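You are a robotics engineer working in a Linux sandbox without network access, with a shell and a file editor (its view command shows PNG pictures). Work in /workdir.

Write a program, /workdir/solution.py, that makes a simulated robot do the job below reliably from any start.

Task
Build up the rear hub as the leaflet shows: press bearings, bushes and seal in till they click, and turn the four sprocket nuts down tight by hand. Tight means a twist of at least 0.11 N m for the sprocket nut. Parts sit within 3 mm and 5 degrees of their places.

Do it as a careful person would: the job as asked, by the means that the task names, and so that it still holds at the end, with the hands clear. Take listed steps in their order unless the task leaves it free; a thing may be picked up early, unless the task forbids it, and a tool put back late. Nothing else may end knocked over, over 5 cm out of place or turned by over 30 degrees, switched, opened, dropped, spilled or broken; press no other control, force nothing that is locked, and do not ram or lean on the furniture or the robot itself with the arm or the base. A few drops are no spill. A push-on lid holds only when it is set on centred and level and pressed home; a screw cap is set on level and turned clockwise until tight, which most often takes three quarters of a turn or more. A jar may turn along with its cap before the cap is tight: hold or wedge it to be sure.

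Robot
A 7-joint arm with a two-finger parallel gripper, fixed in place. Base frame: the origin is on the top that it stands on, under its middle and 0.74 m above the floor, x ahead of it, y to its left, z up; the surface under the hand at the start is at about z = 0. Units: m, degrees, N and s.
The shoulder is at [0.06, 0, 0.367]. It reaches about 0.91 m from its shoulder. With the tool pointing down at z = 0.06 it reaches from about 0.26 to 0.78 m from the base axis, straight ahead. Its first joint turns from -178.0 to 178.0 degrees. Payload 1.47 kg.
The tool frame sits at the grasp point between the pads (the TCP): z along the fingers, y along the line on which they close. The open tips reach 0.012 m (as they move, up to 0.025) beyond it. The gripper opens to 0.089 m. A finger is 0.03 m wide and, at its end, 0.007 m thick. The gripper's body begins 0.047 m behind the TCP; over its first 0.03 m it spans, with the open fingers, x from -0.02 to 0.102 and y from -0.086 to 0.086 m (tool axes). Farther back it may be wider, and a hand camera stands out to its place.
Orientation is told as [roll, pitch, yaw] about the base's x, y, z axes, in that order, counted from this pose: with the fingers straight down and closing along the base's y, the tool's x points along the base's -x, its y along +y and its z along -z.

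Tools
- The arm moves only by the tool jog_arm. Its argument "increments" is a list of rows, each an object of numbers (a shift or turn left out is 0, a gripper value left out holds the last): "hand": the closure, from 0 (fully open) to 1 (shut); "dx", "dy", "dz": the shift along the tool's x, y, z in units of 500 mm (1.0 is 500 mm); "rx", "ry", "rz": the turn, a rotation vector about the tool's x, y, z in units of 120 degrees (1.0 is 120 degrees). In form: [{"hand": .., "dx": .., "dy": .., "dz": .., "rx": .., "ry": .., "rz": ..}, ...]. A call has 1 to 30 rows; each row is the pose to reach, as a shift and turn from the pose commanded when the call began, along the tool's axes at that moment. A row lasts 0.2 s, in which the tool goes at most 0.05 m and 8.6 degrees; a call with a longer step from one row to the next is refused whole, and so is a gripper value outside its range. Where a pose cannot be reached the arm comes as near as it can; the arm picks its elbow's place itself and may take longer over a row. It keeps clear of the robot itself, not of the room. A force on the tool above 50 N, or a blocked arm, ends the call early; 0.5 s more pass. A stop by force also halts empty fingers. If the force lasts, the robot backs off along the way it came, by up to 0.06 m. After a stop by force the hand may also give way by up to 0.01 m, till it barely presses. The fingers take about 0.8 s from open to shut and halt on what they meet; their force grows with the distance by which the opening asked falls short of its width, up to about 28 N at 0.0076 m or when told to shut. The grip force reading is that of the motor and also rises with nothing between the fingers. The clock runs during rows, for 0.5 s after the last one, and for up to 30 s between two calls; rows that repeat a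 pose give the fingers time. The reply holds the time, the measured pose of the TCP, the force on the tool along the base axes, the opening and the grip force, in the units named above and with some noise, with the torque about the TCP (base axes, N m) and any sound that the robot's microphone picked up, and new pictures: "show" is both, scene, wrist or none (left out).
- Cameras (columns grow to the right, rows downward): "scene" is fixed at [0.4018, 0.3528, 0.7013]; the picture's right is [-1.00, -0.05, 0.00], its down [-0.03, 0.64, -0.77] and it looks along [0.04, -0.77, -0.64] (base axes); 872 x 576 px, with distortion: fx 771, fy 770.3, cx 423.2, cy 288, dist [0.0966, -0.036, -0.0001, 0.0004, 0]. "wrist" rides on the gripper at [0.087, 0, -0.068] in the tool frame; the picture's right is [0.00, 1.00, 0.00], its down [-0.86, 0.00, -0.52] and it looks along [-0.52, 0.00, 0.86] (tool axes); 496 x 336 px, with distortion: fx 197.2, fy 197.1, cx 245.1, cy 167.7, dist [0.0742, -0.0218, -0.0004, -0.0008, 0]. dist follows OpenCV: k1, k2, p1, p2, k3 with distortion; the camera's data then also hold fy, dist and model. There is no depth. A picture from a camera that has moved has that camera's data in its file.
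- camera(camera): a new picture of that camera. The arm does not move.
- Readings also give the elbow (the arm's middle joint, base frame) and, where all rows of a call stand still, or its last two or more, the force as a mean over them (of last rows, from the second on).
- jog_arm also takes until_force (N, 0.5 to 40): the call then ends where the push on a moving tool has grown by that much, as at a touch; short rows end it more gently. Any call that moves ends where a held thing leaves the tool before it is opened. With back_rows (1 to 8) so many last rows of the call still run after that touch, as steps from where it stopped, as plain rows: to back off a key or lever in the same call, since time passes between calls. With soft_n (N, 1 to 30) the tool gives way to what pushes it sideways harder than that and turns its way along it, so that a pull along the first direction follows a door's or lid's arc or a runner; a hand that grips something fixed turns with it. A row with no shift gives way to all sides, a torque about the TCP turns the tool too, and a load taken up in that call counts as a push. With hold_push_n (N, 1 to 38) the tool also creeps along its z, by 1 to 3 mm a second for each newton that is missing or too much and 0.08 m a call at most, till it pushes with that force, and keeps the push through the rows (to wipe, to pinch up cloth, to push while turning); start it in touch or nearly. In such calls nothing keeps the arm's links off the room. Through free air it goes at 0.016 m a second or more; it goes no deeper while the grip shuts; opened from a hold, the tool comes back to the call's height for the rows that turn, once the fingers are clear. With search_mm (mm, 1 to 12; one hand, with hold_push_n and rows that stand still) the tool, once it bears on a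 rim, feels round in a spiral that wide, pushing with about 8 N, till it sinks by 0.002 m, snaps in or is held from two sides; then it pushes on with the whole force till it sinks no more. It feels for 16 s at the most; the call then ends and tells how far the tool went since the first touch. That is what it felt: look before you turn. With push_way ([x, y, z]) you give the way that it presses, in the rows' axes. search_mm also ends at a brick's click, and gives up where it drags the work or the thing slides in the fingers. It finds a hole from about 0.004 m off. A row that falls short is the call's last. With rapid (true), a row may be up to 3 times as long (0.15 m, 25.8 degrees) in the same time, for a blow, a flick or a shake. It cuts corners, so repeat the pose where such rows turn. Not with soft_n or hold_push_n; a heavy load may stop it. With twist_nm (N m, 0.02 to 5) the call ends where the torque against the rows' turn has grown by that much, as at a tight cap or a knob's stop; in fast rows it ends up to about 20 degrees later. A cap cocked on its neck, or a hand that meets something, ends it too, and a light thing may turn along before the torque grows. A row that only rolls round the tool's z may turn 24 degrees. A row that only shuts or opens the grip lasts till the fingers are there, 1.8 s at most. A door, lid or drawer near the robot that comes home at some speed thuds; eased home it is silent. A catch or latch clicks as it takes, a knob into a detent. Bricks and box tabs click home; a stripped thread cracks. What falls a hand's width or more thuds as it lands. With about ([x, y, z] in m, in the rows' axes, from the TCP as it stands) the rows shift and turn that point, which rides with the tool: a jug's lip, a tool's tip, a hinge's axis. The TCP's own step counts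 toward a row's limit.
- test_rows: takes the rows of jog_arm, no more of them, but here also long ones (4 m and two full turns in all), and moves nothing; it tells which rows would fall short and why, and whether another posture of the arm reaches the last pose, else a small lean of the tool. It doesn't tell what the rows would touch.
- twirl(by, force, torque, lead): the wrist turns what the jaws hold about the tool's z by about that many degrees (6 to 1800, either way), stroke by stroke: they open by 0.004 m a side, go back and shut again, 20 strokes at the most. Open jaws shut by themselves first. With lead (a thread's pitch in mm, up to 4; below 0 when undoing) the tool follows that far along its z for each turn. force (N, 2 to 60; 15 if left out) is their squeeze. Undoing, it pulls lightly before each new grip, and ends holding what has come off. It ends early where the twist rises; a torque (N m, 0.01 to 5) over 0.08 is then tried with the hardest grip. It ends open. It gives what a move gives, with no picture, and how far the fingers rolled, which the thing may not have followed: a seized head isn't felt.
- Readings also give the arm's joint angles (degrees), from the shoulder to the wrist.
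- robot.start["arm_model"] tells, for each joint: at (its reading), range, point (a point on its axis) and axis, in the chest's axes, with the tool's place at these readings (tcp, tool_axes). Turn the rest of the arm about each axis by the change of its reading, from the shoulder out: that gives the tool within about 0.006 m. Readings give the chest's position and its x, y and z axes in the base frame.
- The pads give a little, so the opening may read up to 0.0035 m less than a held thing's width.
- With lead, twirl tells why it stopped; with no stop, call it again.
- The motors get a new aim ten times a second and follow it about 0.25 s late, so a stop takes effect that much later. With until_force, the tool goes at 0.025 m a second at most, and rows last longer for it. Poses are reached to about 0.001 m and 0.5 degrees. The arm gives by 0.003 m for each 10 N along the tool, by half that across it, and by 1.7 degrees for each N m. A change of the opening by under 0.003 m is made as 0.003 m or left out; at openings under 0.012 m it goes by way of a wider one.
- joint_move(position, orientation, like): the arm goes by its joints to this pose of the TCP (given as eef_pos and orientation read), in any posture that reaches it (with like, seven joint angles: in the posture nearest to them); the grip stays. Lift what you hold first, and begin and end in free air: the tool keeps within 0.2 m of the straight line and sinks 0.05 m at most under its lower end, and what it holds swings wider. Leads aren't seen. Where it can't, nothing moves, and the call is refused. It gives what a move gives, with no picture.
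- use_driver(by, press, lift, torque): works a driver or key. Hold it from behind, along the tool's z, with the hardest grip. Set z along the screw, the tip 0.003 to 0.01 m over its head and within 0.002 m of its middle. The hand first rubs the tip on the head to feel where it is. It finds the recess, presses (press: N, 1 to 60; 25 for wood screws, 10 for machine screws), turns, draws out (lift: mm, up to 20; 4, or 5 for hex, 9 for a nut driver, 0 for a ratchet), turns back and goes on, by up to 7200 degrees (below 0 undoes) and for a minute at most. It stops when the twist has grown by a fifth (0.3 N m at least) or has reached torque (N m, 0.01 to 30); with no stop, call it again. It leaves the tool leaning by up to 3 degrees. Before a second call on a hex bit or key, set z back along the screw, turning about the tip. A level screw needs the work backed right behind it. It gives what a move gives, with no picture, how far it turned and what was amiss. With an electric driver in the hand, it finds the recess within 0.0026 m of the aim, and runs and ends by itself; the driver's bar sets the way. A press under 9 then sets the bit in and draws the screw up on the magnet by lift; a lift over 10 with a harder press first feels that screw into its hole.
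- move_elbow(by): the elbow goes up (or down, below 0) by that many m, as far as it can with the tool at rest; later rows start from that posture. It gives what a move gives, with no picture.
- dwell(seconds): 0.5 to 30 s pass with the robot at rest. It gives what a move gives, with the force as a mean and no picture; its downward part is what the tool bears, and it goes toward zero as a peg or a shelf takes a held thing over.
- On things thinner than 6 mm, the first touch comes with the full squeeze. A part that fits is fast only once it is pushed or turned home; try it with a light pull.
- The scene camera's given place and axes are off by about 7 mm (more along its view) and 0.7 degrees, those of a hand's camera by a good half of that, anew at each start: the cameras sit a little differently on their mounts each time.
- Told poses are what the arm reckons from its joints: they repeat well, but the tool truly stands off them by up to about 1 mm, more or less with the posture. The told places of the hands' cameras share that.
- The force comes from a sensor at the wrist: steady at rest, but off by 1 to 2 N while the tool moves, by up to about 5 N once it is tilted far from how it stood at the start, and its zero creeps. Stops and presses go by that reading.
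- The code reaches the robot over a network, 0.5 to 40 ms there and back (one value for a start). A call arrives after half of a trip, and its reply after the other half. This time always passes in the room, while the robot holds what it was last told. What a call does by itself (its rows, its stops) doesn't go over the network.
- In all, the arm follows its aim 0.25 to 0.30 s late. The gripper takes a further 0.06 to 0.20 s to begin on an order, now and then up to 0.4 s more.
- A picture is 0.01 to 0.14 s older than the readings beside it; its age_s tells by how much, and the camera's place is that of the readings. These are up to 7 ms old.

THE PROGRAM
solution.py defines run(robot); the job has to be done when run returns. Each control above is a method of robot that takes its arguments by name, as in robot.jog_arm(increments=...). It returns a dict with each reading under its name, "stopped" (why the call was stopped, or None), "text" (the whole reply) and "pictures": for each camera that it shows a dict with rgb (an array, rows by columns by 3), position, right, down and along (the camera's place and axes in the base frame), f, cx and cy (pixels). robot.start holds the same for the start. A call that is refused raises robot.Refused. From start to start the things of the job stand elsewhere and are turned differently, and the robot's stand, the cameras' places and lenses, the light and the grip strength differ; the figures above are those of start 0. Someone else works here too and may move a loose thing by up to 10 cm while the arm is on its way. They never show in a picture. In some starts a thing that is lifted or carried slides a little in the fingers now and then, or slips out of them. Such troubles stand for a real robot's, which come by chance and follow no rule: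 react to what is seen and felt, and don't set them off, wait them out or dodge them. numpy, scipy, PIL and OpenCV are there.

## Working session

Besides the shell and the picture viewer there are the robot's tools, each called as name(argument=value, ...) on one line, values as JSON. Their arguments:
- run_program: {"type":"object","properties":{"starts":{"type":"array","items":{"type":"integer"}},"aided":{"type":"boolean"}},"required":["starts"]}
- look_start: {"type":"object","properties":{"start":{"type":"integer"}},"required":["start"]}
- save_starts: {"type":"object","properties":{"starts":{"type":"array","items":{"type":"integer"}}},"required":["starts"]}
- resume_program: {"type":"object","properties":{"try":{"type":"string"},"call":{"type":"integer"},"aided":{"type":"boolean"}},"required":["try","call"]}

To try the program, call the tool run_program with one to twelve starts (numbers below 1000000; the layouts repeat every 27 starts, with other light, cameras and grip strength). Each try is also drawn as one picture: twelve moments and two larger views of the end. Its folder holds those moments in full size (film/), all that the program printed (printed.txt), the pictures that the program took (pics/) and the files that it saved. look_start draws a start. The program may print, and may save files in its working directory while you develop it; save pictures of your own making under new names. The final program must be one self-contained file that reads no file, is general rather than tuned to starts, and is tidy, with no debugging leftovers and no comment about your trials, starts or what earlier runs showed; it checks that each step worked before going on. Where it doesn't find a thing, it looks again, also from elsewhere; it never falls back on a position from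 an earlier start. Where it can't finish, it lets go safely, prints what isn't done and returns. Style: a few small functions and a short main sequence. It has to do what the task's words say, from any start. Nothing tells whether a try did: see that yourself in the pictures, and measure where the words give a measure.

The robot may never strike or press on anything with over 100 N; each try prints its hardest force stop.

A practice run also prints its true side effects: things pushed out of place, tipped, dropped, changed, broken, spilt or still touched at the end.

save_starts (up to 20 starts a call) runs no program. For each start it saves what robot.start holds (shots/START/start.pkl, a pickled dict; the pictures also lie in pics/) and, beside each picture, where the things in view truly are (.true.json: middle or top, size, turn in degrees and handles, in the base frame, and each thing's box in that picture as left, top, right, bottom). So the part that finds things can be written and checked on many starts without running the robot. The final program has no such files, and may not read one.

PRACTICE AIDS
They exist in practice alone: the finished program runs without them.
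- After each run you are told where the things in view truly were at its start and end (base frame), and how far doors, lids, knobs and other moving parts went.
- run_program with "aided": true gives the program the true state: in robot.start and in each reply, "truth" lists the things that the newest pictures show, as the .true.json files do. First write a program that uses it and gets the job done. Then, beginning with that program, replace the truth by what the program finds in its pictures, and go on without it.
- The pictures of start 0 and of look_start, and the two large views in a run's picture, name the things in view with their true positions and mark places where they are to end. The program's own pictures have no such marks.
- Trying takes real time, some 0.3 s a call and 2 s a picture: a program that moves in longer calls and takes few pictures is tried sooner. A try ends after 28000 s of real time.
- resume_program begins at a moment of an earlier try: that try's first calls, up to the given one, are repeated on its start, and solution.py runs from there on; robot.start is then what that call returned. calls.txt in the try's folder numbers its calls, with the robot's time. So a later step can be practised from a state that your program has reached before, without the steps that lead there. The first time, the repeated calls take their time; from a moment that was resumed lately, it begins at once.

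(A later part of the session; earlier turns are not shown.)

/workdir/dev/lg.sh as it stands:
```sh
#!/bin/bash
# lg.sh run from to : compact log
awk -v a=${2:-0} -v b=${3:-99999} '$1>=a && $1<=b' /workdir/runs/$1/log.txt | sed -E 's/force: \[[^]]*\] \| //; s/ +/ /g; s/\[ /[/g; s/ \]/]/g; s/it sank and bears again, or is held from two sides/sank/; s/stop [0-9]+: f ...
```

run_program(starts=[28,33,34,37,41,42,43,44,45,46,47,48], aided=true)

```text
start 28: the program ran to its end; ended at 712 s after 405 calls; force stops 0; side effects: none; picture: runs/030_start28/film.png
truly, at the start (base frame, m): rear hub middle [0.39, -0.307, 0.056], turned -45.0 degrees; dark spacer tube middle [0.351, -0.581, 0.025], turned 83.0 degrees; sprocket carrier middle [0.564, -0.444, 0.043], turned -45.0 degrees; short axle collar middle [0.219, -0.459, 0.014], turned 136.0 degrees; gold chain sprocket middle [0.237, -0.156, 0.035], turned -45.0 degrees; orange wheel bearing middle [0.409, -0.466, 0.024], turned -45.0 degrees; rubber drive bush middle [0.34, -0.462, 0.028], turned -6.0 degrees; rubber drive bush middle [0.395, -0.543, 0.028], turned -130.0 degrees; rubber drive bush middle [0.425, -0.578, 0.028], turned -45.0 degrees; rubber drive bush middle [0.508, -0.702, 0.01], turned -169.0 degrees; blue carrier bearing middle [0.462, -0.519, 0.025], turned -45.0 degrees; brown dust seal middle [0.591, -0.567, 0.018], turned 120.0 degrees; sprocket nut middle [0.129, -0.224, 0.024], turned 165.0 degrees; sprocket nut middle [0.121, -0.269, 0.024], turned -45.0 degrees; sprocket nut middle [0.133, -0.335, 0.024], turned 162.0 degrees; sprocket nut middle [0.233, -0.379, 0.024], turned 25.0 degrees
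truly, at the end (base frame, m): rear hub middle [0.39, -0.306, 0.056], turned -45.0 degrees; sprocket carrier middle [0.39, -0.307, 0.104], turned -45.0 degrees; short axle collar middle [0.39, -0.307, 0.124], turned -43.0 degrees; gold chain sprocket middle [0.389, -0.307, 0.112], turned -135.0 degrees; blue carrier bearing middle [0.39, -0.307, 0.105], turned -35.0 degrees; brown dust seal middle [0.39, -0.307, 0.116], turned 180.0 degrees; sprocket nut middle [0.442, -0.307, 0.13], turned -165.0 degrees; sprocket nut middle [0.389, -0.359, 0.13], turned -13.0 degrees; sprocket nut middle [0.338, -0.306, 0.13], turned -163.0 degrees; sprocket nut middle [0.39, -0.255, 0.13], turned 47.0 degrees; hub parts board middle [0.355, -0.343, 0.016], turned -45.0 degrees; hub leaflet middle [0.562, -0.13, 0.133], turned -38.0 degrees
The hub is built.

start 33: the program ran to its end; ended at 1000 s after 612 calls; force stops 0; side effects: none; picture: runs/030_start33/film.png
truly, at the start (base frame, m): rear hub middle [0.464, -0.243, 0.056], turned -45.0 degrees; dark spacer tube middle [0.278, -0.286, 0.043], turned 124.0 degrees; sprocket carrier middle [0.637, -0.381, 0.043], turned -45.0 degrees; short axle collar middle [0.383, -0.509, 0.014], turned 140.0 degrees; gold chain sprocket middle [0.312, -0.091, 0.035], turned -45.0 degrees; orange wheel bearing middle [0.482, -0.402, 0.024], turned -45.0 degrees; rubber drive bush middle [0.374, -0.395, 0.028], turned 172.0 degrees; rubber drive bush middle [0.455, -0.472, 0.028], turned -45.0 degrees; rubber drive bush middle [0.463, -0.532, 0.028], turned 87.0 degrees; rubber drive bush middle [0.559, -0.622, 0.014], turned 33.0 degrees; blue carrier bearing middle [0.535, -0.455, 0.025], turned -45.0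 degrees; brown dust seal middle [0.653, -0.525, 0.015], turned 165.0 degrees; sprocket nut middle [0.155, -0.163, 0.024], turned -45.0 degrees; sprocket nut middle [0.182, -0.246, 0.024], turned -180.0 degrees; sprocket nut middle [0.202, -0.294, 0.006], turned 51.0 degrees; sprocket nut middle [0.26, -0.354, 0.006], turned -100.0 degrees
truly, at the end (base frame, m): rear hub middle [0.464, -0.243, 0.056], turned -45.0 degrees; sprocket carrier middle [0.464, -0.243, 0.104], turned -45.0 degrees; short axle collar middle [0.383, -0.509, 0.014], turned 140.0 degrees; gold chain sprocket middle [0.464, -0.243, 0.112], turned -135.0 degrees; blue carrier bearing middle [0.464, -0.243, 0.105], turned -32.0 degrees; brown dust seal middle [0.464, -0.243, 0.116], turned -136.0 degrees; sprocket nut middle [0.155, -0.163, 0.024], turned -45.0 degrees; sprocket nut middle [0.449, -0.428, 0.024], turned -138.0 degrees; hub parts board middle [0.429, -0.279, 0.016], turned -45.0 degrees; hub leaflet middle [0.612, -0.022, 0.133], turned -53.0 degrees
Trying again: the part slipped out of the fingers
Trying again: the spacer tube is not where it was
Trying again: the part slipped out of the fingers
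Trying again: the sprocket nut does not go in
Trying again: the part slipped out of the fingers
Trying again: the sprocket nut does not go in
Trying again: the part slipped out of the fingers
Trying again: the sprocket nut does not go in
Trying again: the sprocket nut does not go in
Trying again: the sprocket nut does not go in
Trying again: the sprocket nut does not go in
Stopped: too many mishaps.
Not done: sprocket nut, sprocket nut, sprocket nut, sprocket nut, axle collar

start 34: the program ran to its end; ended at 671 s after 401 calls; force stops 0; side effects: none; picture: runs/030_start34/film.png
truly, at the start (base frame, m): rear hub middle [0.412, -0.351, 0.056], turned -53.0 degrees; dark spacer tube middle [0.083, -0.366, 0.043], turned 156.0 degrees; sprocket carrier middle [0.531, -0.487, 0.043], turned -45.0 degrees; short axle collar middle [0.126, -0.331, 0.03], turned 83.0 degrees; gold chain sprocket middle [0.206, -0.197, 0.035], turned -45.0 degrees; orange wheel bearing middle [0.375, -0.508, 0.024], turned -45.0 degrees; rubber drive bush middle [0.277, -0.53, 0.028], turned -4.0 degrees; rubber drive bush middle [0.341, -0.607, 0.028], turned -66.0 degrees; rubber drive bush middle [0.391, -0.62, 0.028], turned -45.0 degrees; rubber drive bush middle [0.411, -0.698, 0.028], turned 127.0 degrees; blue carrier bearing middle [0.429, -0.561, 0.025], turned -45.0 degrees; brown dust seal middle [0.484, -0.617, 0.022], turned -45.0 degrees; sprocket nut middle [0.049, -0.269, 0.024], turned -45.0 degrees; sprocket nut middle [0.089, -0.31, 0.024], turned -45.0 degrees; sprocket nut middle [0.1, -0.408, 0.006], turned -82.0 degrees; sprocket nut middle [0.19, -0.467, 0.024], turned 68.0 degrees
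truly, at the end (base frame, m): rear hub middle [0.412, -0.351, 0.056], turned -53.0 degrees; sprocket carrier middle [0.412, -0.351, 0.104], turned -53.0 degrees; short axle collar middle [0.412, -0.351, 0.124], turned 119.0 degrees; gold chain sprocket middle [0.412, -0.351, 0.112], turned 37.0 degrees; blue carrier bearing middle [0.412, -0.351, 0.105], turned -34.0 degrees; brown dust seal middle [0.412, -0.351, 0.116], turned -33.0 degrees; sprocket nut middle [0.463, -0.358, 0.13], turned -16.0 degrees; sprocket nut middle [0.404, -0.402, 0.13], turned -15.0 degrees; sprocket nut middle [0.36, -0.344, 0.13], turned 33.0 degrees; sprocket nut middle [0.419, -0.299, 0.13], turned 105.0 degrees; hub parts board middle [0.323, -0.385, 0.016], turned -45.0 degrees; hub leaflet middle [0.573, -0.197, 0.133], turned -48.0 degrees
Trying again: the part slipped out of the fingers
The hub is built.

start 37: the program ran to its end; ended at 484 s after 318 calls; force stops 0; side effects: none; picture: runs/030_start37/film.png
truly, at the start (base frame, m): rear hub middle [0.407, -0.208, 0.056], turned 63.0 degrees; dark spacer tube middle [0.359, -0.359, 0.043], turned -122.0 degrees; sprocket carrier middle [0.564, -0.383, 0.043], turned -45.0 degrees; short axle collar middle [0.429, -0.518, 0.03], turned 54.0 degrees; gold chain sprocket middle [0.238, -0.094, 0.035], turned -45.0 degrees; orange wheel bearing middle [0.408, -0.405, 0.024], turned -45.0 degrees; rubber drive bush middle [0.338, -0.395, 0.028], turned -125.0 degrees; rubber drive bush middle [0.36, -0.545, 0.012], turned -44.0 degrees; rubber drive bush middle [0.402, -0.551, 0.028], turned -136.0 degrees; rubber drive bush middle [0.534, -0.599, 0.01], turned -145.0 degrees; blue carrier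 bearing middle [0.461, -0.458, 0.025], turned -45.0 degrees; brown dust seal middle [0.516, -0.513, 0.022], turned -45.0 degrees; sprocket nut middle [0.076, -0.21, 0.024], turned -76.0 degrees; sprocket nut middle [0.14, -0.205, 0.024], turned 145.0 degrees; sprocket nut middle [0.191, -0.251, 0.024], turned -160.0 degrees; sprocket nut middle [0.202, -0.397, 0.006], turned 178.0 degrees
truly, at the end (base frame, m): rear hub middle [0.407, -0.208, 0.056], turned 63.0 degrees; sprocket carrier middle [0.564, -0.383, 0.043], turned -45.0 degrees; short axle collar middle [0.429, -0.518, 0.03], turned 54.0 degrees; gold chain sprocket middle [0.238, -0.094, 0.035], turned -45.0 degrees; orange wheel bearing middle [0.407, -0.208, 0.087], turned -28.0 degrees; rubber drive bush middle [0.448, -0.195, 0.085], turned -105.0 degrees; rubber drive bush middle [0.366, -0.222, 0.085], turned 42.0 degrees; rubber drive bush middle [0.045, -0.163, 0.028], turned -142.0 degrees; rubber drive bush middle [0.393, -0.167, 0.085], turned -139.0 degrees; blue carrier bearing middle [0.461, -0.458, 0.025], turned -45.0 degrees; brown dust seal middle [0.516, -0.513, 0.022], turned -45.0 degrees; sprocket nut middle [0.077, -0.21, 0.024], turned -76.0 degrees; sprocket nut middle [0.14, -0.205, 0.024], turned 145.0 degrees; sprocket nut middle [0.191, -0.251, 0.024], turned -160.0 degrees; sprocket nut middle [0.202, -0.397, 0.006], turned 178.0 degrees; hub parts board middle [0.355, -0.281, 0.016], turned -45.0 degrees
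Trying again: the part slipped out of the fingers
Trying again: the drive bush is not where it was
Trying again: the drive bush is not where it was
Trying again: the drive bush is not where it was
Trying again: the drive bush is not where it was
Trying again: the drive bush is not where it was
Trying again: the drive bush is not where it was
Trying again: the drive bush is not where it was
Trying again: the drive bush is not where it was
Stopped: too many mishaps.
Not done: drive bush, carrier, blue bearing, dust seal, sprocket, sprocket nut, sprocket nut, sprocket nut, sprocket nut, axle collar

start 41: the program ran to its end; ended at 746 s after 431 calls; force stops 0; side effects: none; picture: runs/030_start41/film.png
truly, at the start (base frame, m): rear hub middle [0.527, 0.051, 0.056], turned 21.0 degrees; dark spacer tube middle [0.394, -0.145, 0.043], turned -34.0 degrees; sprocket carrier middle [0.77, 0.031, 0.043], turned 0.0 degrees; short axle collar middle [0.59, -0.222, 0.014], turned 0.0 degrees; gold chain sprocket middle [0.335, 0.006, 0.035], turned 0.0 degrees; orange wheel bearing middle [0.686, -0.109, 0.024], turned 60.0 degrees; rubber drive bush middle [0.566, -0.142, 0.028], turned 21.0 degrees; rubber drive bush middle [0.676, -0.217, 0.01], turned -126.0 degrees; rubber drive bush middle [0.765, -0.162, 0.028], turned 0.0 degrees; rubber drive bush middle [0.856, -0.156, 0.028], turned -105.0 degrees; blue carrier bearing middle [0.75, -0.094, 0.025], turned 0.0 degrees; brown dust seal middle [0.828, -0.094, 0.022], turned 0.0 degrees; sprocket nut middle [0.275, -0.156, 0.024], turned 0.0 degrees; sprocket nut middle [0.332, -0.156, 0.024], turned 0.0 degrees; sprocket nut middle [0.376, -0.197, 0.024], turned 100.0 degrees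; sprocket nut middle [0.507, -0.182, 0.024], turned 144.0 degrees
truly, at the end (base frame, m): rear hub middle [0.527, 0.051, 0.056], turned 21.0 degrees; sprocket carrier middle [0.527, 0.051, 0.104], turned 21.0 degrees; short axle collar middle [0.527, 0.052, 0.124], turned 85.0 degrees; gold chain sprocket middle [0.527, 0.051, 0.112], turned -69.0 degrees; blue carrier bearing middle [0.527, 0.051, 0.105], turned 13.0 degrees; brown dust seal middle [0.527, 0.051, 0.116], turned 12.0 degrees; sprocket nut middle [0.575, 0.03, 0.13], turned 36.0 degrees; sprocket nut middle [0.506, 0.004, 0.13], turned 36.0 degrees; sprocket nut middle [0.48, 0.072, 0.13], turned 168.0 degrees; sprocket nut middle [0.548, 0.099, 0.13], turned 156.0 degrees; hub parts board middle [0.55, -0.044, 0.016], turned 0.0 degrees; hub leaflet middle [0.583, 0.273, 0.133], turned 0.0 degrees
Trying again: the fingers missed the drive bush
The hub is built.

start 42: the program ran to its end; ended at 847 s after 554 calls; force stops 0; side effects: none; picture: runs/030_start42/film.png
truly, at the start (base frame, m): rear hub middle [0.444, -0.301, 0.056], turned -51.0 degrees; dark spacer tube middle [0.345, -0.563, 0.025], turned -40.0 degrees; sprocket carrier middle [0.574, -0.44, 0.043], turned -45.0 degrees; short axle collar middle [0.107, -0.32, 0.012], turned -48.0 degrees; gold chain sprocket middle [0.251, -0.148, 0.035], turned -45.0 degrees; orange wheel bearing middle [0.385, -0.425, 0.024], turned -156.0 degrees; rubber drive bush middle [0.324, -0.478, 0.028], turned -16.0 degrees; rubber drive bush middle [0.391, -0.529, 0.028], turned -45.0 degrees; rubber drive bush middle [0.416, -0.577, 0.028], turned -138.0 degrees; rubber drive bush middle [0.513, -0.674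, 0.01], turned 150.0 degrees; blue carrier bearing middle [0.451, -0.508, 0.025], turned 105.0 degrees; brown dust seal middle [0.589, -0.606, 0.004], turned -107.0 degrees; sprocket nut middle [0.094, -0.218, 0.024], turned -45.0 degrees; sprocket nut middle [0.134, -0.259, 0.024], turned -45.0 degrees; sprocket nut middle [0.174, -0.3, 0.024], turned -45.0 degrees; sprocket nut middle [0.186, -0.341, 0.024], turned 42.0 degrees
truly, at the end (base frame, m): rear hub middle [0.445, -0.301, 0.056], turned -51.0 degrees; sprocket carrier middle [0.444, -0.302, 0.104], turned -51.0 degrees; short axle collar middle [0.445, -0.301, 0.124], turned 63.0 degrees; gold chain sprocket middle [0.444, -0.302, 0.112], turned -141.0 degrees; blue carrier bearing middle [0.444, -0.302, 0.105], turned 115.0 degrees; brown dust seal middle [0.444, -0.302, 0.116], turned -62.0 degrees; sprocket nut middle [0.496, -0.307, 0.13], turned -8.0 degrees; sprocket nut middle [0.439, -0.353, 0.13], turned -9.0 degrees; sprocket nut middle [0.393, -0.296, 0.13], turned -8.0 degrees; sprocket nut middle [0.45, -0.25, 0.13], turned 72.0 degrees; hub parts board middle [0.366, -0.336, 0.016], turned -45.0 degrees; hub leaflet middle [0.543, -0.103, 0.133], turned -43.0 degrees
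Trying again: the orange bearing went in askew
Trying again: the blue bearing went in askew
Trying again: the fingers missed the dust seal
The hub is built.

start 43: the program ran to its end; ended at 620 s after 462 calls; force stops 0; side effects: none; picture: runs/030_start43/film.png
truly, at the start (base frame, m): rear hub middle [0.515, -0.261, 0.056], turned -138.0 degrees; dark spacer tube middle [0.222, -0.301, 0.043], turned -92.0 degrees; sprocket carrier middle [0.63, -0.378, 0.043], turned -44.0 degrees; short axle collar middle [0.33, -0.328, 0.03], turned 143.0 degrees; gold chain sprocket middle [0.299, -0.095, 0.035], turned -44.0 degrees; orange wheel bearing middle [0.475, -0.402, 0.024], turned -44.0 degrees; rubber drive bush middle [0.406, -0.431, 0.028], turned -44.0 degrees; rubber drive bush middle [0.412, -0.493, 0.028], turned 38.0 degrees; rubber drive bush middle [0.493, -0.514, 0.028], turned -44.0 degrees; rubber drive bush middle [0.54, -0.628, 0.012], turned -163.0 degrees; blue carrier bearing middle [0.529, -0.454, 0.025], turned -44.0 degrees; brown dust seal middle [0.602, -0.497, 0.022], turned -148.0 degrees; sprocket nut middle [0.188, -0.153, 0.024], turned 47.0 degrees; sprocket nut middle [0.185, -0.256, 0.024], turned -138.0 degrees; sprocket nut middle [0.225, -0.239, 0.024], turned 128.0 degrees; sprocket nut middle [0.278, -0.348, 0.024], turned -158.0 degrees
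truly, at the end (base frame, m): rear hub middle [0.514, -0.261, 0.056], turned -138.0 degrees; dark spacer tube middle [0.514, -0.262, 0.055], turned -72.0 degrees; sprocket carrier middle [0.514, -0.261, 0.104], turned -48.0 degrees; short axle collar middle [0.33, -0.328, 0.03], turned 143.0 degrees; gold chain sprocket middle [0.522, -0.257, 0.131], turned -138.0 degrees; orange wheel bearing middle [0.514, -0.261, 0.087], turned -30.0 degrees; blue carrier bearing middle [0.514, -0.261, 0.105], turned -31.0 degrees; brown dust seal middle [0.514, -0.261, 0.116], turned -133.0 degrees; sprocket nut middle [0.188, -0.153, 0.024], turned 47.0 degrees; sprocket nut middle [0.185, -0.256, 0.024], turned -138.0 degrees; sprocket nut middle [0.225, -0.239, 0.024], turned 128.0 degrees; sprocket nut middle [0.278, -0.348, 0.024], turned -158.0 degrees; hub parts board middle [0.42, -0.28, 0.016], turned -44.0 degrees; hub leaflet middle [0.686, -0.08, 0.133], turned -32.0 degrees
Trying again: the part slipped out of the fingers
Trying again: the part slipped out of the fingers
Trying again: the part slipped out of the fingers
Stopped: the hub is not in sight.
Not done: sprocket, sprocket nut, sprocket nut, sprocket nut, sprocket nut, axle collar

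start 44: the program ran to its end; ended at 512 s after 238 calls; force stops 0; side effects: none; picture: runs/030_start44/film.png
truly, at the start (base frame, m): rear hub middle [0.393, -0.314, 0.056], turned -45.0 degrees; dark spacer tube middle [0.439, -0.583, 0.043], turned -178.0 degrees; sprocket carrier middle [0.566, -0.452, 0.043], turned -45.0 degrees; short axle collar middle [0.31, -0.523, 0.03], turned 48.0 degrees; gold chain sprocket middle [0.241, -0.162, 0.035], turned -45.0 degrees; orange wheel bearing middle [0.411, -0.473, 0.024], turned -45.0 degrees; rubber drive bush middle [0.346, -0.465, 0.028], turned -81.0 degrees; rubber drive bush middle [0.368, -0.528, 0.028], turned 127.0 degrees; rubber drive bush middle [0.392, -0.606, 0.028], turned -104.0 degrees; rubber drive bush middle [0.513, -0.67, 0.01], turned 35.0 degrees; blue carrier bearing middle [0.464, -0.526, 0.025], turned -45.0 degrees; brown dust seal middle [0.547, -0.592, 0.022], turned -78.0 degrees; sprocket nut middle [0.052, -0.28, 0.009], turned -84.0 degrees; sprocket nut middle [0.167, -0.307, 0.024], turned 21.0 degrees; sprocket nut middle [0.115, -0.381, 0.006], turned -108.0 degrees; sprocket nut middle [0.205, -0.355, 0.024], turned -45.0 degrees
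truly, at the end (base frame, m): rear hub middle [0.393, -0.314, 0.056], turned -45.0 degrees; sprocket carrier middle [0.566, -0.452, 0.043], turned -45.0 degrees; short axle collar middle [0.31, -0.523, 0.03], turned 48.0 degrees; gold chain sprocket middle [0.241, -0.162, 0.035], turned -45.0 degrees; orange wheel bearing middle [0.393, -0.314, 0.087], turned -36.0 degrees; rubber drive bush middle [0.393, -0.271, 0.085], turned -67.0 degrees; rubber drive bush middle [0.35, -0.314, 0.085], turned 142.0 degrees; rubber drive bush middle [0.393, -0.357, 0.085], turned -79.0 degrees; rubber drive bush middle [0.509, -0.732, 0.01], turned 35.0 degrees; blue carrier bearing middle [0.464, -0.526, 0.025], turned -45.0 degrees; brown dust seal middle [0.547, -0.592, 0.022], turned -78.0 degrees; sprocket nut middle [0.052, -0.28, 0.009], turned -84.0 degrees; sprocket nut middle [0.167, -0.307, 0.024], turned 21.0 degrees; sprocket nut middle [0.115, -0.381, 0.006], turned -108.0 degrees; sprocket nut middle [0.205, -0.355, 0.024], turned -45.0 degrees; hub parts board middle [0.358, -0.349, 0.016], turned -45.0 degrees
Trying again: the fingers missed the drive bush
Trying again: the fingers cannot get at the part
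Trying again: the fingers cannot get at the part
Trying again: the fingers cannot get at the part
Trying again: the fingers cannot get at the part
Trying again: the fingers cannot get at the part
Trying again: the fingers cannot get at the part
Trying again: the fingers cannot get at the part
Stopped: too many mishaps.
Not done: drive bush, carrier, blue bearing, dust seal, sprocket, sprocket nut, sprocket nut, sprocket nut, sprocket nut, axle collar

start 45: the program ran to its end; ended at 765 s after 460 calls; force stops 0; side effects: none; picture: runs/030_start45/film.png
truly, at the start (base frame, m): rear hub middle [0.432, -0.335, 0.056], turned -43.0 degrees; dark spacer tube middle [0.228, -0.403, 0.043], turned -156.0 degrees; sprocket carrier middle [0.61, -0.467, 0.043], turned -43.0 degrees; short axle collar middle [0.143, -0.401, 0.014], turned -42.0 degrees; gold chain sprocket middle [0.275, -0.189, 0.035], turned -43.0 degrees; orange wheel bearing middle [0.396, -0.459, 0.024], turned 50.0 degrees; rubber drive bush middle [0.3, -0.525, 0.01], turned -112.0 degrees; rubber drive bush middle [0.354, -0.542, 0.028], turned -138.0 degrees; rubber drive bush middle [0.474, -0.583, 0.028], turned -62.0 degrees; rubber drive bush middle [0.544, -0.679, 0.028], turned -57.0 degrees; blue carrier bearing middle [0.51, -0.545, 0.025], turned -43.0 degrees; brown dust seal middle [0.596, -0.636, 0.019], turned -170.0 degrees; sprocket nut middle [0.12, -0.266, 0.024], turned -43.0 degrees; sprocket nut middle [0.164, -0.327, 0.024], turned 33.0 degrees; sprocket nut middle [0.204, -0.344, 0.024], turned -43.0 degrees; sprocket nut middle [0.256, -0.45, 0.024], turned 115.0 degrees
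truly, at the end (base frame, m): rear hub middle [0.433, -0.336, 0.056], turned -43.0 degrees; sprocket carrier middle [0.432, -0.336, 0.104], turned -43.0 degrees; short axle collar middle [0.432, -0.336, 0.124], turned -147.0 degrees; gold chain sprocket middle [0.432, -0.336, 0.112], turned -133.0 degrees; blue carrier bearing middle [0.432, -0.336, 0.105], turned -36.0 degrees; brown dust seal middle [0.432, -0.336, 0.116], turned -91.0 degrees; sprocket nut middle [0.484, -0.334, 0.13], turned -12.0 degrees; sprocket nut middle [0.434, -0.388, 0.13], turned 48.0 degrees; sprocket nut middle [0.381, -0.337, 0.13], turned -12.0 degrees; sprocket nut middle [0.43, -0.284, 0.13], turned 140.0 degrees; hub parts board middle [0.398, -0.372, 0.016], turned -43.0 degrees; hub leaflet middle [0.635, -0.171, 0.133], turned -49.0 degrees
Trying again: the part slipped out of the fingers
Trying again: the fingers missed the dust seal
Not done: a drive bush is in, but did not click

start 46: the program ran to its end; ended at 706 s after 457 calls; force stops 0; side effects: none; picture: runs/030_start46/film.png
truly, at the start (base frame, m): rear hub middle [0.464, -0.243, 0.056], turned -45.0 degrees; dark spacer tube middle [0.297, -0.301, 0.043], turned 130.0 degrees; sprocket carrier middle [0.637, -0.381, 0.043], turned -45.0 degrees; short axle collar middle [0.158, -0.273, 0.014], turned -45.0 degrees; gold chain sprocket middle [0.312, -0.091, 0.035], turned -45.0 degrees; orange wheel bearing middle [0.482, -0.402, 0.024], turned -45.0 degrees; rubber drive bush middle [0.43, -0.382, 0.028], turned -24.0 degrees; rubber drive bush middle [0.438, -0.503, 0.028], turned 81.0 degrees; rubber drive bush middle [0.497, -0.514, 0.028], turned -45.0 degrees;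 rubber drive bush middle [0.597, -0.59, 0.01], turned -176.0 degrees; blue carrier bearing middle [0.535, -0.455, 0.025], turned -45.0 degrees; brown dust seal middle [0.59, -0.511, 0.022], turned -45.0 degrees; sprocket nut middle [0.209, -0.156, 0.024], turned 109.0 degrees; sprocket nut middle [0.195, -0.204, 0.024], turned -45.0 degrees; sprocket nut middle [0.233, -0.267, 0.024], turned -25.0 degrees; sprocket nut middle [0.245, -0.315, 0.024], turned 24.0 degrees
truly, at the end (base frame, m): rear hub middle [0.464, -0.244, 0.056], turned -45.0 degrees; sprocket carrier middle [0.464, -0.244, 0.104], turned -45.0 degrees; short axle collar middle [0.464, -0.244, 0.124], turned 138.0 degrees; gold chain sprocket middle [0.464, -0.244, 0.112], turned -135.0 degrees; blue carrier bearing middle [0.464, -0.244, 0.105], turned -37.0 degrees; brown dust seal middle [0.464, -0.244, 0.116], turned -32.0 degrees; sprocket nut middle [0.516, -0.244, 0.13], turned 119.0 degrees; sprocket nut middle [0.464, -0.296, 0.13], turned -18.0 degrees; sprocket nut middle [0.412, -0.244, 0.13], turned -1.0 degrees; sprocket nut middle [0.464, -0.192, 0.13], turned 58.0 degrees; hub parts board middle [0.429, -0.279, 0.016], turned -45.0 degrees; hub leaflet middle [0.671, -0.094, 0.133], turned -51.0 degrees
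Trying again: the blue bearing is not where it was
The hub is built.

start 47: the program ran to its end; ended at 971 s after 564 calls; force stops 0; side effects: none; picture: runs/030_start47/film.png
truly, at the start (base frame, m): rear hub middle [0.483, 0.087, 0.056], turned -86.0 degrees; dark spacer tube middle [0.567, -0.027, 0.043], turned -20.0 degrees; sprocket carrier middle [0.72, 0.081, 0.043], turned 0.0 degrees; short axle collar middle [0.668, -0.179, 0.014], turned 2.0 degrees; gold chain sprocket middle [0.285, 0.056, 0.035], turned 0.0 degrees; orange wheel bearing middle [0.625, -0.044, 0.024], turned 0.0 degrees; rubber drive bush middle [0.515, -0.139, 0.028], turned 75.0 degrees; rubber drive bush middle [0.568, -0.088, 0.028], turned 32.0 degrees; rubber drive bush middle [0.715, -0.112, 0.028], turned 0.0 degrees; rubber drive bush middle [0.759, -0.193, 0.01], turned 178.0 degrees; blue carrier bearing middle [0.7, -0.044, 0.025], turned 0.0 degrees; brown dust seal middle [0.796, -0.024, 0.022], turned -167.0 degrees; sprocket nut middle [0.225, -0.106, 0.024], turned 0.0 degrees; sprocket nut middle [0.339, -0.11, 0.024], turned -34.0 degrees; sprocket nut middle [0.365, -0.163, 0.009], turned -176.0 degrees; sprocket nut middle [0.377, -0.105, 0.024], turned 94.0 degrees
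truly, at the end (base frame, m): rear hub middle [0.484, 0.087, 0.056], turned -86.0 degrees; short axle collar middle [0.668, -0.179, 0.014], turned 2.0 degrees; gold chain sprocket middle [0.484, 0.086, 0.112], turned -86.0 degrees; yellow duster middle [1.043, 0.208, 0.022], its own corners [[1.02, 0.268, 0.005], [1.085, 0.314, 0.017], [0.985, 0.159, 0.043], [0.953, 0.204, 0.001]], 20% lying open; hub parts board middle [0.5, 0.006, 0.016], turned 0.0 degrees
Trying again: the part slipped out of the fingers
Trying again: the part slipped out of the fingers
Trying again: the part slipped out of the fingers
Trying again: the fingers missed the sprocket nut
Trying again: the axle collar is not where it was
Trying again: the axle collar is not where it was
Trying again: the axle collar is not where it was
Trying again: the fingers cannot get at the part
Trying again: the fingers cannot get at the part
Trying again: the fingers cannot get at the part
Trying again: the fingers cannot get at the part
Trying again: the fingers cannot get at the part
Stopped: too many mishaps.
Not done: a drive bush is in, but did not click, axle collar

start 48: the program ran to its end; ended at 718 s after 417 calls; force stops 0; side effects: none; picture: runs/030_start48/film.png
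truly, at the start (base frame, m): rear hub middle [0.525, -0.147, 0.056], turned -95.0 degrees; dark spacer tube middle [0.423, 0.023, 0.043], turned -62.0 degrees; sprocket carrier middle [0.332, -0.127, 0.043], turned 179.0 degrees; short axle collar middle [0.704, 0.031, 0.03], turned 104.0 degrees; gold chain sprocket middle [0.768, -0.113, 0.035], turned 179.0 degrees; orange wheel bearing middle [0.47, -0.02, 0.024], turned -180.0 degrees; rubber drive bush middle [0.471, 0.048, 0.028], turned 37.0 degrees; rubber drive bush middle [0.406, 0.1, 0.028], turned 27.0 degrees; rubber drive bush middle [0.354, 0.076, 0.028], turned -145.0 degrees; rubber drive bush middle [0.251, 0.077, 0.028], turned -123.0 degrees; blue carrier bearing middle [0.356, -0.003, 0.025], turned 179.0 degrees; brown dust seal middle [0.243, -0.01, 0.022], turned -86.0 degrees; sprocket nut middle [0.832, 0.047, 0.024], turned 179.0 degrees; sprocket nut middle [0.778, 0.067, 0.024], turned -77.0 degrees; sprocket nut middle [0.693, 0.105, 0.009], turned -2.0 degrees; sprocket nut middle [0.631, 0.076, 0.024], turned -79.0 degrees
truly, at the end (base frame, m): rear hub middle [0.525, -0.147, 0.056], turned -95.0 degrees; sprocket carrier middle [0.525, -0.147, 0.104], turned 176.0 degrees; short axle collar middle [0.525, -0.148, 0.124], turned 87.0 degrees; gold chain sprocket middle [0.525, -0.147, 0.112], turned -94.0 degrees; blue carrier bearing middle [0.525, -0.147, 0.105], turned 163.0 degrees; brown dust seal middle [0.525, -0.147, 0.116], turned -95.0 degrees; sprocket nut middle [0.486, -0.181, 0.13], turned 157.0 degrees; sprocket nut middle [0.491, -0.108, 0.13], turned -107.0 degrees; sprocket nut middle [0.559, -0.186, 0.13], turned -168.0 degrees; sprocket nut middle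 [0.565, -0.113, 0.13], turned -106.0 degrees; hub parts board middle [0.554, -0.058, 0.016], turned 179.0 degrees; hub leaflet middle [0.502, -0.378, 0.133], turned 173.0 degrees
The hub is built.
```

```bash
cd /workdir; for f in runs/030*/log.txt; do awk -v f=$f '/ closed short/{t=$1;n++} /== /{s=$4" "$5} /lost load/{print f, "lift", n, s, "at", $1, "after", $1-t, $4, $5, $6,$7,$8,$9}' $f; done; echo; W=190 dev/lg.sh 030_start33 0 1100 | awk '/== 10/{p=1} p' | grep -v -E "collar|^ *[0-9.]+ grasp" | head -70
```

```text
runs/030_start33/log.txt lift 1 spacer tube at 125.8 after 3.1 0.0 23.5 [ 0.2778 -0.2863 0.2006]
runs/030_start33/log.txt lift 10 blue bearing at 510.5 after 1.9 0.0338 1.4 [ 0.5348 -0.4563 0.094
runs/030_start33/log.txt lift 16 sprocket nut at 719.3 after 15.4 0.0 20.7 [ 0.4646 -0.1918 0.1795]
runs/030_start33/log.txt lift 19 sprocket nut at 807.4 after 5.6 0.0 20.1 [ 0.4344 -0.2252 0.1997]
runs/030_start34/log.txt lift 15 sprocket nut at 532.2 after 4.2 0.0 22.9 [ 0.3605 -0.342 0.2004]
runs/030_start37/log.txt lift 4 drive bush at 174.4 after 1.5 0.0239 1.6 [ 0.3991 -0.5521 0.1026]
runs/030_start43/log.txt lift 11 dust seal at 455.8 after 1.3 0.04 0.1 [ 0.6036 -0.5001 0.0902]
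runs/030_start43/log.txt lift 13 dust seal at 514.0 after 2.6 0.04 0.1 [ 0.4564 -0.4195 0.2002]
runs/030_start43/log.txt lift 15 sprocket call at 603.5 after 5.5 0.0184 1.6 [ 0.477 -0.2974 0.2028]
runs/030_start45/log.txt lift 7 drive bush at 257.7 after 1.6 0.0236 0.0 [ 0.5377 -0.6708 0.0962]
runs/030_start47/log.txt lift 2 orange bearing at 89.7 after 1.3 0.0 17.1 [ 0.6252 -0.0448 0.0878]
runs/030_start47/log.txt lift 7 drive bush at 275.4 after 10.3 0.0 22.4 [ 0.4899 -0.0594 0.2444]
runs/030_start47/log.txt lift 10 blue bearing at 399.0 after 4.1 0.0004 2.6 [0.6312 0.0122 0.1601] 04

 675.9 == 10 sprocket nut call 446
 682.0 posture [-61.8992 0.2573 -0.0019 139.7871 0.0007 39.9525 73.7555] [-43.9 0.3 -18.1 139.8 0.5 39.7 73.2] None
 683.1 refit 1 sprocket nut [0.2593 -0.355 0.0055] tilt 0 to 0 score 1.25 [-0.2 0. 0.] [true et nut off [-0.7 -1. -0.5] tilt 0 yaw -100.0]
 688.1 closed short 0.0007 w 0.0169 27.9 [0.2, -0.1, 0.3]
 693.9 stood down sprocket nut [0.4494 -0.428 0.0235] tilt 0 to 180 score 1.00 short -0.0002 w 0.0169
 699.1 refit 1 sprocket nut [0.4505 -0.4288 0.0235] tilt 0 to 0 score 0.94 [1. -0.7 0.] [true et nut off [0.5 -0.8 -0.5] tilt 0 yaw -18.0]
 703.9 closed short 0.0004 w 0.0169 27.7 [0.1, -0.2, 0.5]
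 708.0 confirm hub 0.6659 [-0.2112 0.2675 -0.1757] yaw 44.8282 [true ar hub off [0.5 -0.9 -56.] tilt 0 yaw -45.0]
 713.0 lowered sprocket nut sunk 0.623 F
 718.4 searched, short 3.277 [0.2355 0.1438] went: [0.0, 0.0002, 0.0001] | stop 2: sank
 718.4 AGAIN the sprocket nut does not go in
 719.3 stopped stopped in row 3: the held thing left the tool; the commanded pose is now the measured one
 719.3 lost load 0.0 20.7 [0.4646 -0.1918 0.1795] -0.6, 38.2, 6.6]
 719.3 AGAIN the part slipped out of the fingers
 729.3 sprocket nut [0.2017 -0.2949 0.0055] tilt 0 to 0 score 1.12
 729.3 sprocket nut [0.1832 -0.2469 0.0235] tilt 0 to 0 score 1.07
 729.3 sprocket nut [0.1554 -0.1642 0.0235] tilt 0 to 0 score 0.81
 737.9 refit 1 sprocket nut [0.202 -0.2953 0.0055] tilt 0 to 0 score 1.10 [0.3 -0.4 0.] [true et nut off [0. -1.3 -0.5] tilt 0 yaw 51.0]
 742.8 closed short 0.0006 w 0.0191 27.7 [0.1, -0.1, 0.2]
 748.6 stood down sprocket nut [0.4494 -0.428 0.0235] tilt 0 to 180 score 1.00 short -0.0006 w 0.0191
 754.0 refit 1 sprocket nut [0.4498 -0.4286 0.0235] tilt 0 to 0 score 0.93 [0.3 -0.5 0.] [true et nut off [0.8 -1.6 -0.5] tilt 0 yaw 144.0]
 758.8 closed short 0.001 w 0.0191 27.9 [0.1, 0.0, 0.4]
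 762.8 confirm hub 0.6535 [-0.0576 -0.018 0.1396] yaw 44.9678 [true ar hub off [0.5 0. -56.] tilt 0 yaw -45.0]
 766.9 lowered sprocket nut sunk -8.179 F
 784.1 searched, short 11.877 [-0.2802 -0.1385] went: [-0.0009, 0.0004, -0.0001]
 784.1 AGAIN the sprocket nut does not go in
 791.5 stood down sprocket nut [0.4494 -0.428 0.0235] tilt 0 to 0 score 1.00 short -0.0006 w 0.0173
 797.0 refit 1 sprocket nut [0.4484 -0.428 0.0235] tilt 0 to 0 score 0.90 [-1. 0. 0.] [true et nut off [0.4 -1. -0.5] tilt 0 yaw 163.0]
 801.8 closed short 0.0007 w 0.0169 27.8 [0.4, -0.7, 0.1]
 807.4 posture [-31.1241 4.963 -0.0018 133.991 0.0004 41.043 -0.0303] [-34.8 5. 3.7 134. -0.1 40.9 0.2] the held thing left the tool; the commanded pose is now the measured one
 807.4 lost load 0.0 20.1 [0.4344 -0.2252 0.1997] idth: 0.0
 807.4 AGAIN the part slipped out of the fingers
 816.5 sprocket nut [0.183 -0.2463 0.0235] tilt 0 to 0 score 1.07
 816.5 sprocket nut [0.1554 -0.1638 0.0235] tilt 0 to 0 score 0.81
 825.2 refit 1 sprocket nut [0.1828 -0.247 0.0235] tilt 0 to 0 score 0.88 [-0.3 -0.7 0.] [true et nut off [-0.2 -1. -0.5] tilt 0 yaw -180.0]
 830.1 closed short 0.0001 w 0.0194 28.1 [0.0, -0.1, 0.1]
 835.1 confirm hub 0.6171 [0.1082 -0.2386 -0.0774] yaw 44.8904 [true ar hub off [0.6 -0.2 -56.] tilt 0 yaw -45.0]
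 839.2 lowered sprocket nut sunk -7.181 F
 856.4 searched, short 10.781 [0.1414 0.9002] went: [0.0008, 0.0011, 0.0]
 856.4 AGAIN the sprocket nut does not go in
 864.6 stood down sprocket nut [0.4494 -0.428 0.0235] tilt 0 to -180 score 1.00 short -0.0006 w 0.0173
 869.9 refit 1 sprocket nut [0.4492 -0.4292 0.0235] tilt 0 to 0 score 0.93 [-0.2 -1.2 0.] [true et nut off [0.2 -1.2 -0.5] tilt 0 yaw -138.0]
 874.7 closed short 0.0005 w 0.0169 28.3 [0.0, -0.7, 0.7]
 880.2 confirm hub 0.6282 [0.0189 0.2671 -0.0472] yaw 44.8432 [true ar hub off [0.6 0.1 -56.] tilt 0 yaw -45.0]
 884.5 lowered sprocket nut sunk -8.277 F
 901.7 searched, short 12.077 [-0.3203 -0.9669] went: [-0.0008, 0.0005, 0.0]
 901.7 AGAIN the sprocket nut does not go in
 910.0 stood down sprocket nut [0.4494 -0.428 0.0235] tilt 0 to -0 score 1.00 short -0.0002 w 0.0169
 915.5 refit 1 sprocket nut [0.4497 -0.4283 0.0235] tilt 0 to 0 score 0.93 [0.3 -0.2 0.] [true et nut off [-0.3 -1.3 -0.5] tilt 0 yaw -138.0]
 920.3 closed short 0.0008 w 0.0169 28.3 [0.0, -0.1, 0.0]
 924.4 confirm hub 0.6271 [0.1136 -0.0236 0.022] yaw 44.8652 [true ar hub off [0.7 0. -56.] tilt 0 yaw -45.0]
 928.5 lowered sprocket nut sunk -8.677 F
 945.7 searched, short 12.277 [-0.614 0.6567] went: [-0.0012, 0.0007, 0.0]
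 945.7 AGAIN the sprocket nut does not go in
 951.7 stood down sprocket nut [0.4494 -0.428 0.0235] tilt 0 to 180 score 1.00 short -0.0001 w 0.0169
 957.4 refit 1 sprocket nut [0.449 -0.428 0.0235] tilt 0 to 0 score 0.88 [-0.5 0. 0.] [true et nut off [-0. -1. -0.5] tilt 0 yaw -138.0]
 962.2 closed short 0.0007 w 0.0169 27.2 [0.1, -0.3, 0.7]
 967.0 confirm hub 0.6191 [-0.0641 0.0129 -0.0586] yaw 44.8066 [true ar hub off [0.6 -0.9 -56.] tilt 0 yaw -45.0]
 971.0 lowered sprocket nut sunk -8.677 F
 988.2 searched, short 12.577 [0.2969 0.4439] went: [-0.0002, 0.0012, 0.0]
 988.2 AGAIN the sprocket nut does not go in
 996.3 stood down sprocket nut [0.4494 -0.428 0.0235] tilt 0 to 0 score 1.00 short -0.0001 w 0.0169
```

```bash
cd /workdir; W=190 dev/lg.sh 030_start37 0 1100 | awk '/== 5/{p=1} p' | grep -v -E "collar|nut|seal|blue" | head -40; echo; W=190 dev/lg.sh 030_start45 0 1100 | awk '/== 6/{p=0} /== 0/{p=1} p' | grep -v -E "collar|nut|seal|blue|confirm|lowered|on, short"; grep bush runs/030_start45/log.txt | head -4
```

```text
 316.2 == 5 drive bush call 189
 326.6 drive bush [0.0458 -0.162 0.028] tilt 0 to 0 score 1.25
 326.6 grasp [0. -0. 0.0204] facing 0.0 tilt -15.0 0.0376 -15
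 335.7 refit 1 spacer tube [0.0477 -0.1485 0.029] tilt 90 to 79 score 1.49 [1.9 13.5 1.] [true e bush off [2.7 14.5 1.] tilt 0 yaw -142.0]
 335.7 AGAIN the drive bush is not where it was
 346.9 drive bush [0.0458 -0.1616 0.028] tilt 0 to 0 score 1.23
 346.9 grasp [-0. 0. 0.0204] facing 0.0 tilt -15.0 0.0376 -15
 356.0 refit 1 spacer tube [0.0482 -0.1496 0.029] tilt 90 to 79 score 1.49 [2.4 12. 1.] [true e bush off [3.2 13.4 1.] tilt 0 yaw -142.0]
 356.0 AGAIN the drive bush is not where it was
 367.3 drive bush [0.0457 -0.1621 0.028] tilt 0 to 0 score 1.26
 367.3 grasp [-0. -0. 0.0204] facing 0.0 tilt -15.0 0.0376 -15
 376.7 refit 1 spacer tube [0.0486 -0.1489 0.029] tilt 90 to 76 score 1.50 [2.9 13.3 1.] [true e bush off [3.6 14.1 1.] tilt 0 yaw -142.0]
 376.7 AGAIN the drive bush is not where it was
 387.7 drive bush [0.0455 -0.1618 0.028] tilt 0 to 0 score 1.26
 387.7 grasp [0. -0. 0.0204] facing 0.0 tilt -15.0 0.0376 -15
 397.1 refit 1 spacer tube [0.0492 -0.1488 0.029] tilt 90 to 75 score 1.49 [3.7 13. 1.] [true e bush off [4.2 14.2 1.] tilt 0 yaw -142.0]
 397.1 AGAIN the drive bush is not where it was
 408.2 drive bush [0.0456 -0.1624 0.028] tilt 0 to 0 score 1.24
 408.2 grasp [0. -0. 0.0204] facing 0.0 tilt -15.0 0.0376 -15
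 417.2 refit 1 spacer tube [0.0447 -0.1489 0.029] tilt 90 to 91 score 1.52 [-0.8 13.5 1.] [true e bush off [-0.3 14.1 1.] tilt 0 yaw -142.0]
 417.2 AGAIN the drive bush is not where it was
 428.6 drive bush [0.0458 -0.1618 0.028] tilt 0 to 0 score 1.23
 428.6 grasp [0. -0. 0.0204] facing 0.0 tilt -15.0 0.0376 -15
 437.7 refit 1 spacer tube [0.0444 -0.1496 0.029] tilt 90 to 92 score 1.52 [-1.3 12.3 1.] [true e bush off [-0.6 13.4 1.] tilt 0 yaw -142.0]
 437.7 AGAIN the drive bush is not where it was
 449.2 drive bush [0.0461 -0.1615 0.028] tilt 0 to 0 score 1.25
 449.2 grasp [0. 0. 0.0204] facing 0.0 tilt -15.0 0.0376 -15
 460.0 refit 1 spacer tube [0.0445 -0.1495 0.029] tilt 90 to 92 score 1.51 [-1.6 12. 1.] [true e bush off [-0.5 13.5 1.] tilt 0 yaw -142.0]
 460.0 AGAIN the drive bush is not where it was
 471.3 drive bush [0.0456 -0.1623 0.028] tilt 0 to 0 score 1.26
 471.3 grasp [0. 0. 0.0204] facing 0.0 tilt -15.0 0.0376 -15
 482.2 refit 1 spacer tube [0.0485 -0.149 0.029] tilt 90 to 79 score 1.48 [2.9 13.3 1.] [true e bush off [3.5 14. 1.] tilt 0 yaw -142.0]
 482.2 AGAIN the drive bush is not where it was

 33.1 == 0 spacer tube call 23
 47.8 touch off 0.3249 F
 48.5 grasp [0. 0. 0.038] facing 0.0 tilt 0.0 0.035 None
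 56.2 refit 1 spacer tube [0.2272 -0.4034 0.043] tilt 0 to 0 score 1.66 [-1. -0.5 0.] [true r tube off [-0.8 -0.4 0.] tilt 0 yaw -156.0]
 61.2 closed short 0.0004 w 0.022 27.4 [0.3, 0.2, 0.6]
 78.7 == 1 orange bearing call 48
 78.7 grasp [0. 0. 0.0214] facing -15.0 tilt 0.0 0.053 None
 84.2 refit 1 orange bearing [0.3952 -0.4592 0.024] tilt 0 to 0 score 0.31 [-1.2 -1.1 0.] [true earing off [-0.8 -0.2 0.] tilt 0 yaw 50.0]
 89.0 closed short 0.0005 w 0.04 27.6 [0.2, 0.0, 0.0]
 109.9 touch off 1.3 F
 112.4 HEARD snap
 112.4 press 34 0.0932 heard: snap | F
 113.1 == 2 drive bush call 70
 113.1 grasp [-0.006 0. 0.0204] facing -60.0 tilt 0.0 0.0376 0
 120.2 refit 1 drive bush [0.2988 -0.5252 0.01] tilt 0 to 0 score 1.21 [-1.1 -1.6 0.] [true e bush off [-1.2 -0.2 0.] tilt 0 yaw -112.0]
 125.2 closed short 0.0007 w 0.0248 27.8 [0.1, -0.2, 0.7]
 132.8 stood down drive bush [0.2697 -0.3552 0.028] tilt 0 to 180 score 1.00 short -0.0004 w 0.0248
 135.4 grasp [0. 0. 0.0249] facing 0.0 tilt 0.0 0.0376 None
 138.4 refit 1 drive bush [0.2686 -0.3555 0.028] tilt 0 to 0 score 1.26 [-1.1 -0.2 0.] [true e bush off [-0.4 -0.5 -0.] tilt 0 yaw -46.0]
 143.2 closed short 0.0007 w 0.0248 27.3 [-0.1, 0.1, 0.4]
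 162.8 touch off 1.3 F
 165.4 HEARD snap
 165.4 press 34 0.0951 heard: snap | F
 166.1 == 3 drive bush call 104
 166.1 grasp [0. 0. 0.0249] facing -0.0 tilt 0.0 0.0376 None
 173.0 refit 1 drive bush [0.3533 -0.5425 0.028] tilt 0 to 0 score 1.25 [-0.3 -0.4 0.] [true e bush off [-0.7 0.5 -0.] tilt 0 yaw -138.0]
 178.8 closed short 0.0004 w 0.024 27.9 [0.3, -0.4, 0.8]
 200.0 touch off 1.3 F
 202.6 HEARD snap
 202.6 press 34 0.0952 heard: snap | F
 203.4 == 4 drive bush call 126
 203.4 grasp [0. 0. 0.0249] facing 15.0 tilt 0.0 0.0376 None
 211.2 refit 1 drive bush [0.4739 -0.5837 0.028] tilt 0 to 0 score 1.30 [0. -1. 0.] [true e bush off [-0.1 -0.7 -0.] tilt 0 yaw -62.0]
 216.8 closed short 0.0007 w 0.0248 27.8 [0.0, 0.0, 0.1]
 236.7 touch off 1.2 F
 239.4 HEARD snap
 239.4 press 34 0.0952 heard: snap | F
 240.2 == 5 drive bush call 147
 240.2 grasp [-0.006 -0. 0.0204] facing -0.0 tilt 40.0 0.0376 35
 251.4 refit 1 drive bush [0.5424 -0.6785 0.028] tilt 0 to 0 score 0.87 [-0.8 0.8 0.] [true e bush off [-1.6 0.5 -0.] tilt 0 yaw -57.0]
 256.1 closed short 0.0007 w 0.0236 27.8 [0.0, 0.5, 0.0]
 257.7 lost load 0.0236 0.0 [0.5377 -0.6708 0.0962] [-0.05, -0.01, 0.01]
 257.7 AGAIN the part slipped out of the fingers
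 264.8 HEARD thud
 264.8 posture [-63.2844 9.0907 0.0006 142.073 0.0075 8.8376 -0.0091] [-58.1 9.7 -4.4 141.4 3.5 8.6 -2.9] the held thing left the tool; the commanded pose is now the measured one
 267.8 drive bush [0.2961 -0.442 0.0303] tilt 90 to 162 score 0.94
 279.6 refit 2 drive bush [0.2963 -0.442 0.0303] tilt 90 to 160 score 1.20 [0.3 0. 0.] [true e bush off [-0.7 0. 0.3] tilt 90 yaw -109.0]
 279.6 grasp [-0. -0. 0.0234] facing 41.868 tilt 45.0 0.0376 -35
 288.3 refit 1 drive bush [0.2961 -0.4422 0.0303] tilt 90 to 168 score 1.11 [-0.3 -0.3 0.] [true e bush off [-0.9 -0.2 0.3] tilt 90 yaw -109.0]
 288.3 refit 3 drive bush [0.2963 -0.442 0.0303] tilt 90 to 160 score 1.16 [0.2 0.2 0.] [true e bush off [-0.7 0. 0.3] tilt 90 yaw -109.0]
 293.7 closed short 0.0007 w 0.0248 28.0 [0.0, 0.4, -0.2]
 304.1 stood down drive bush [0.2697 -0.3552 0.028] tilt 0 to 180 score 1.00 short 0.0 w 0.0248
 306.7 grasp [0. 0. 0.0249] facing 0.0 tilt 0.0 0.0376 None
 310.5 refit 1 drive bush [0.2697 -0.3552 0.028] tilt 0 to 0 score 1.27 [0. 0. 0.] [true e bush off [-0.3 -0.2 -0.] tilt 180 yaw -150.0]
 315.3 closed short 0.0005 w 0.0248 28.1 [0.0, -0.1, -0.2]
 336.8 touch off -0.2 F
 339.4 press 34 0.0951 F
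 342.2 press 38 0.0951 F
 345.1 press 40 0.0951 F
  33.1    drive bush [ 0.2998 -0.5236  0.01  ] tilt 0 to 0 score 1.14
  33.1    drive bush [ 0.4738 -0.5826  0.028 ] tilt 0 to 0 score 1.24
  33.1    drive bush [ 0.3536 -0.5421  0.028 ] tilt 0 to 0 score 1.21
  33.1    drive bush [ 0.5431 -0.6793  0.028 ] tilt 0 to 0 score 1.02
```

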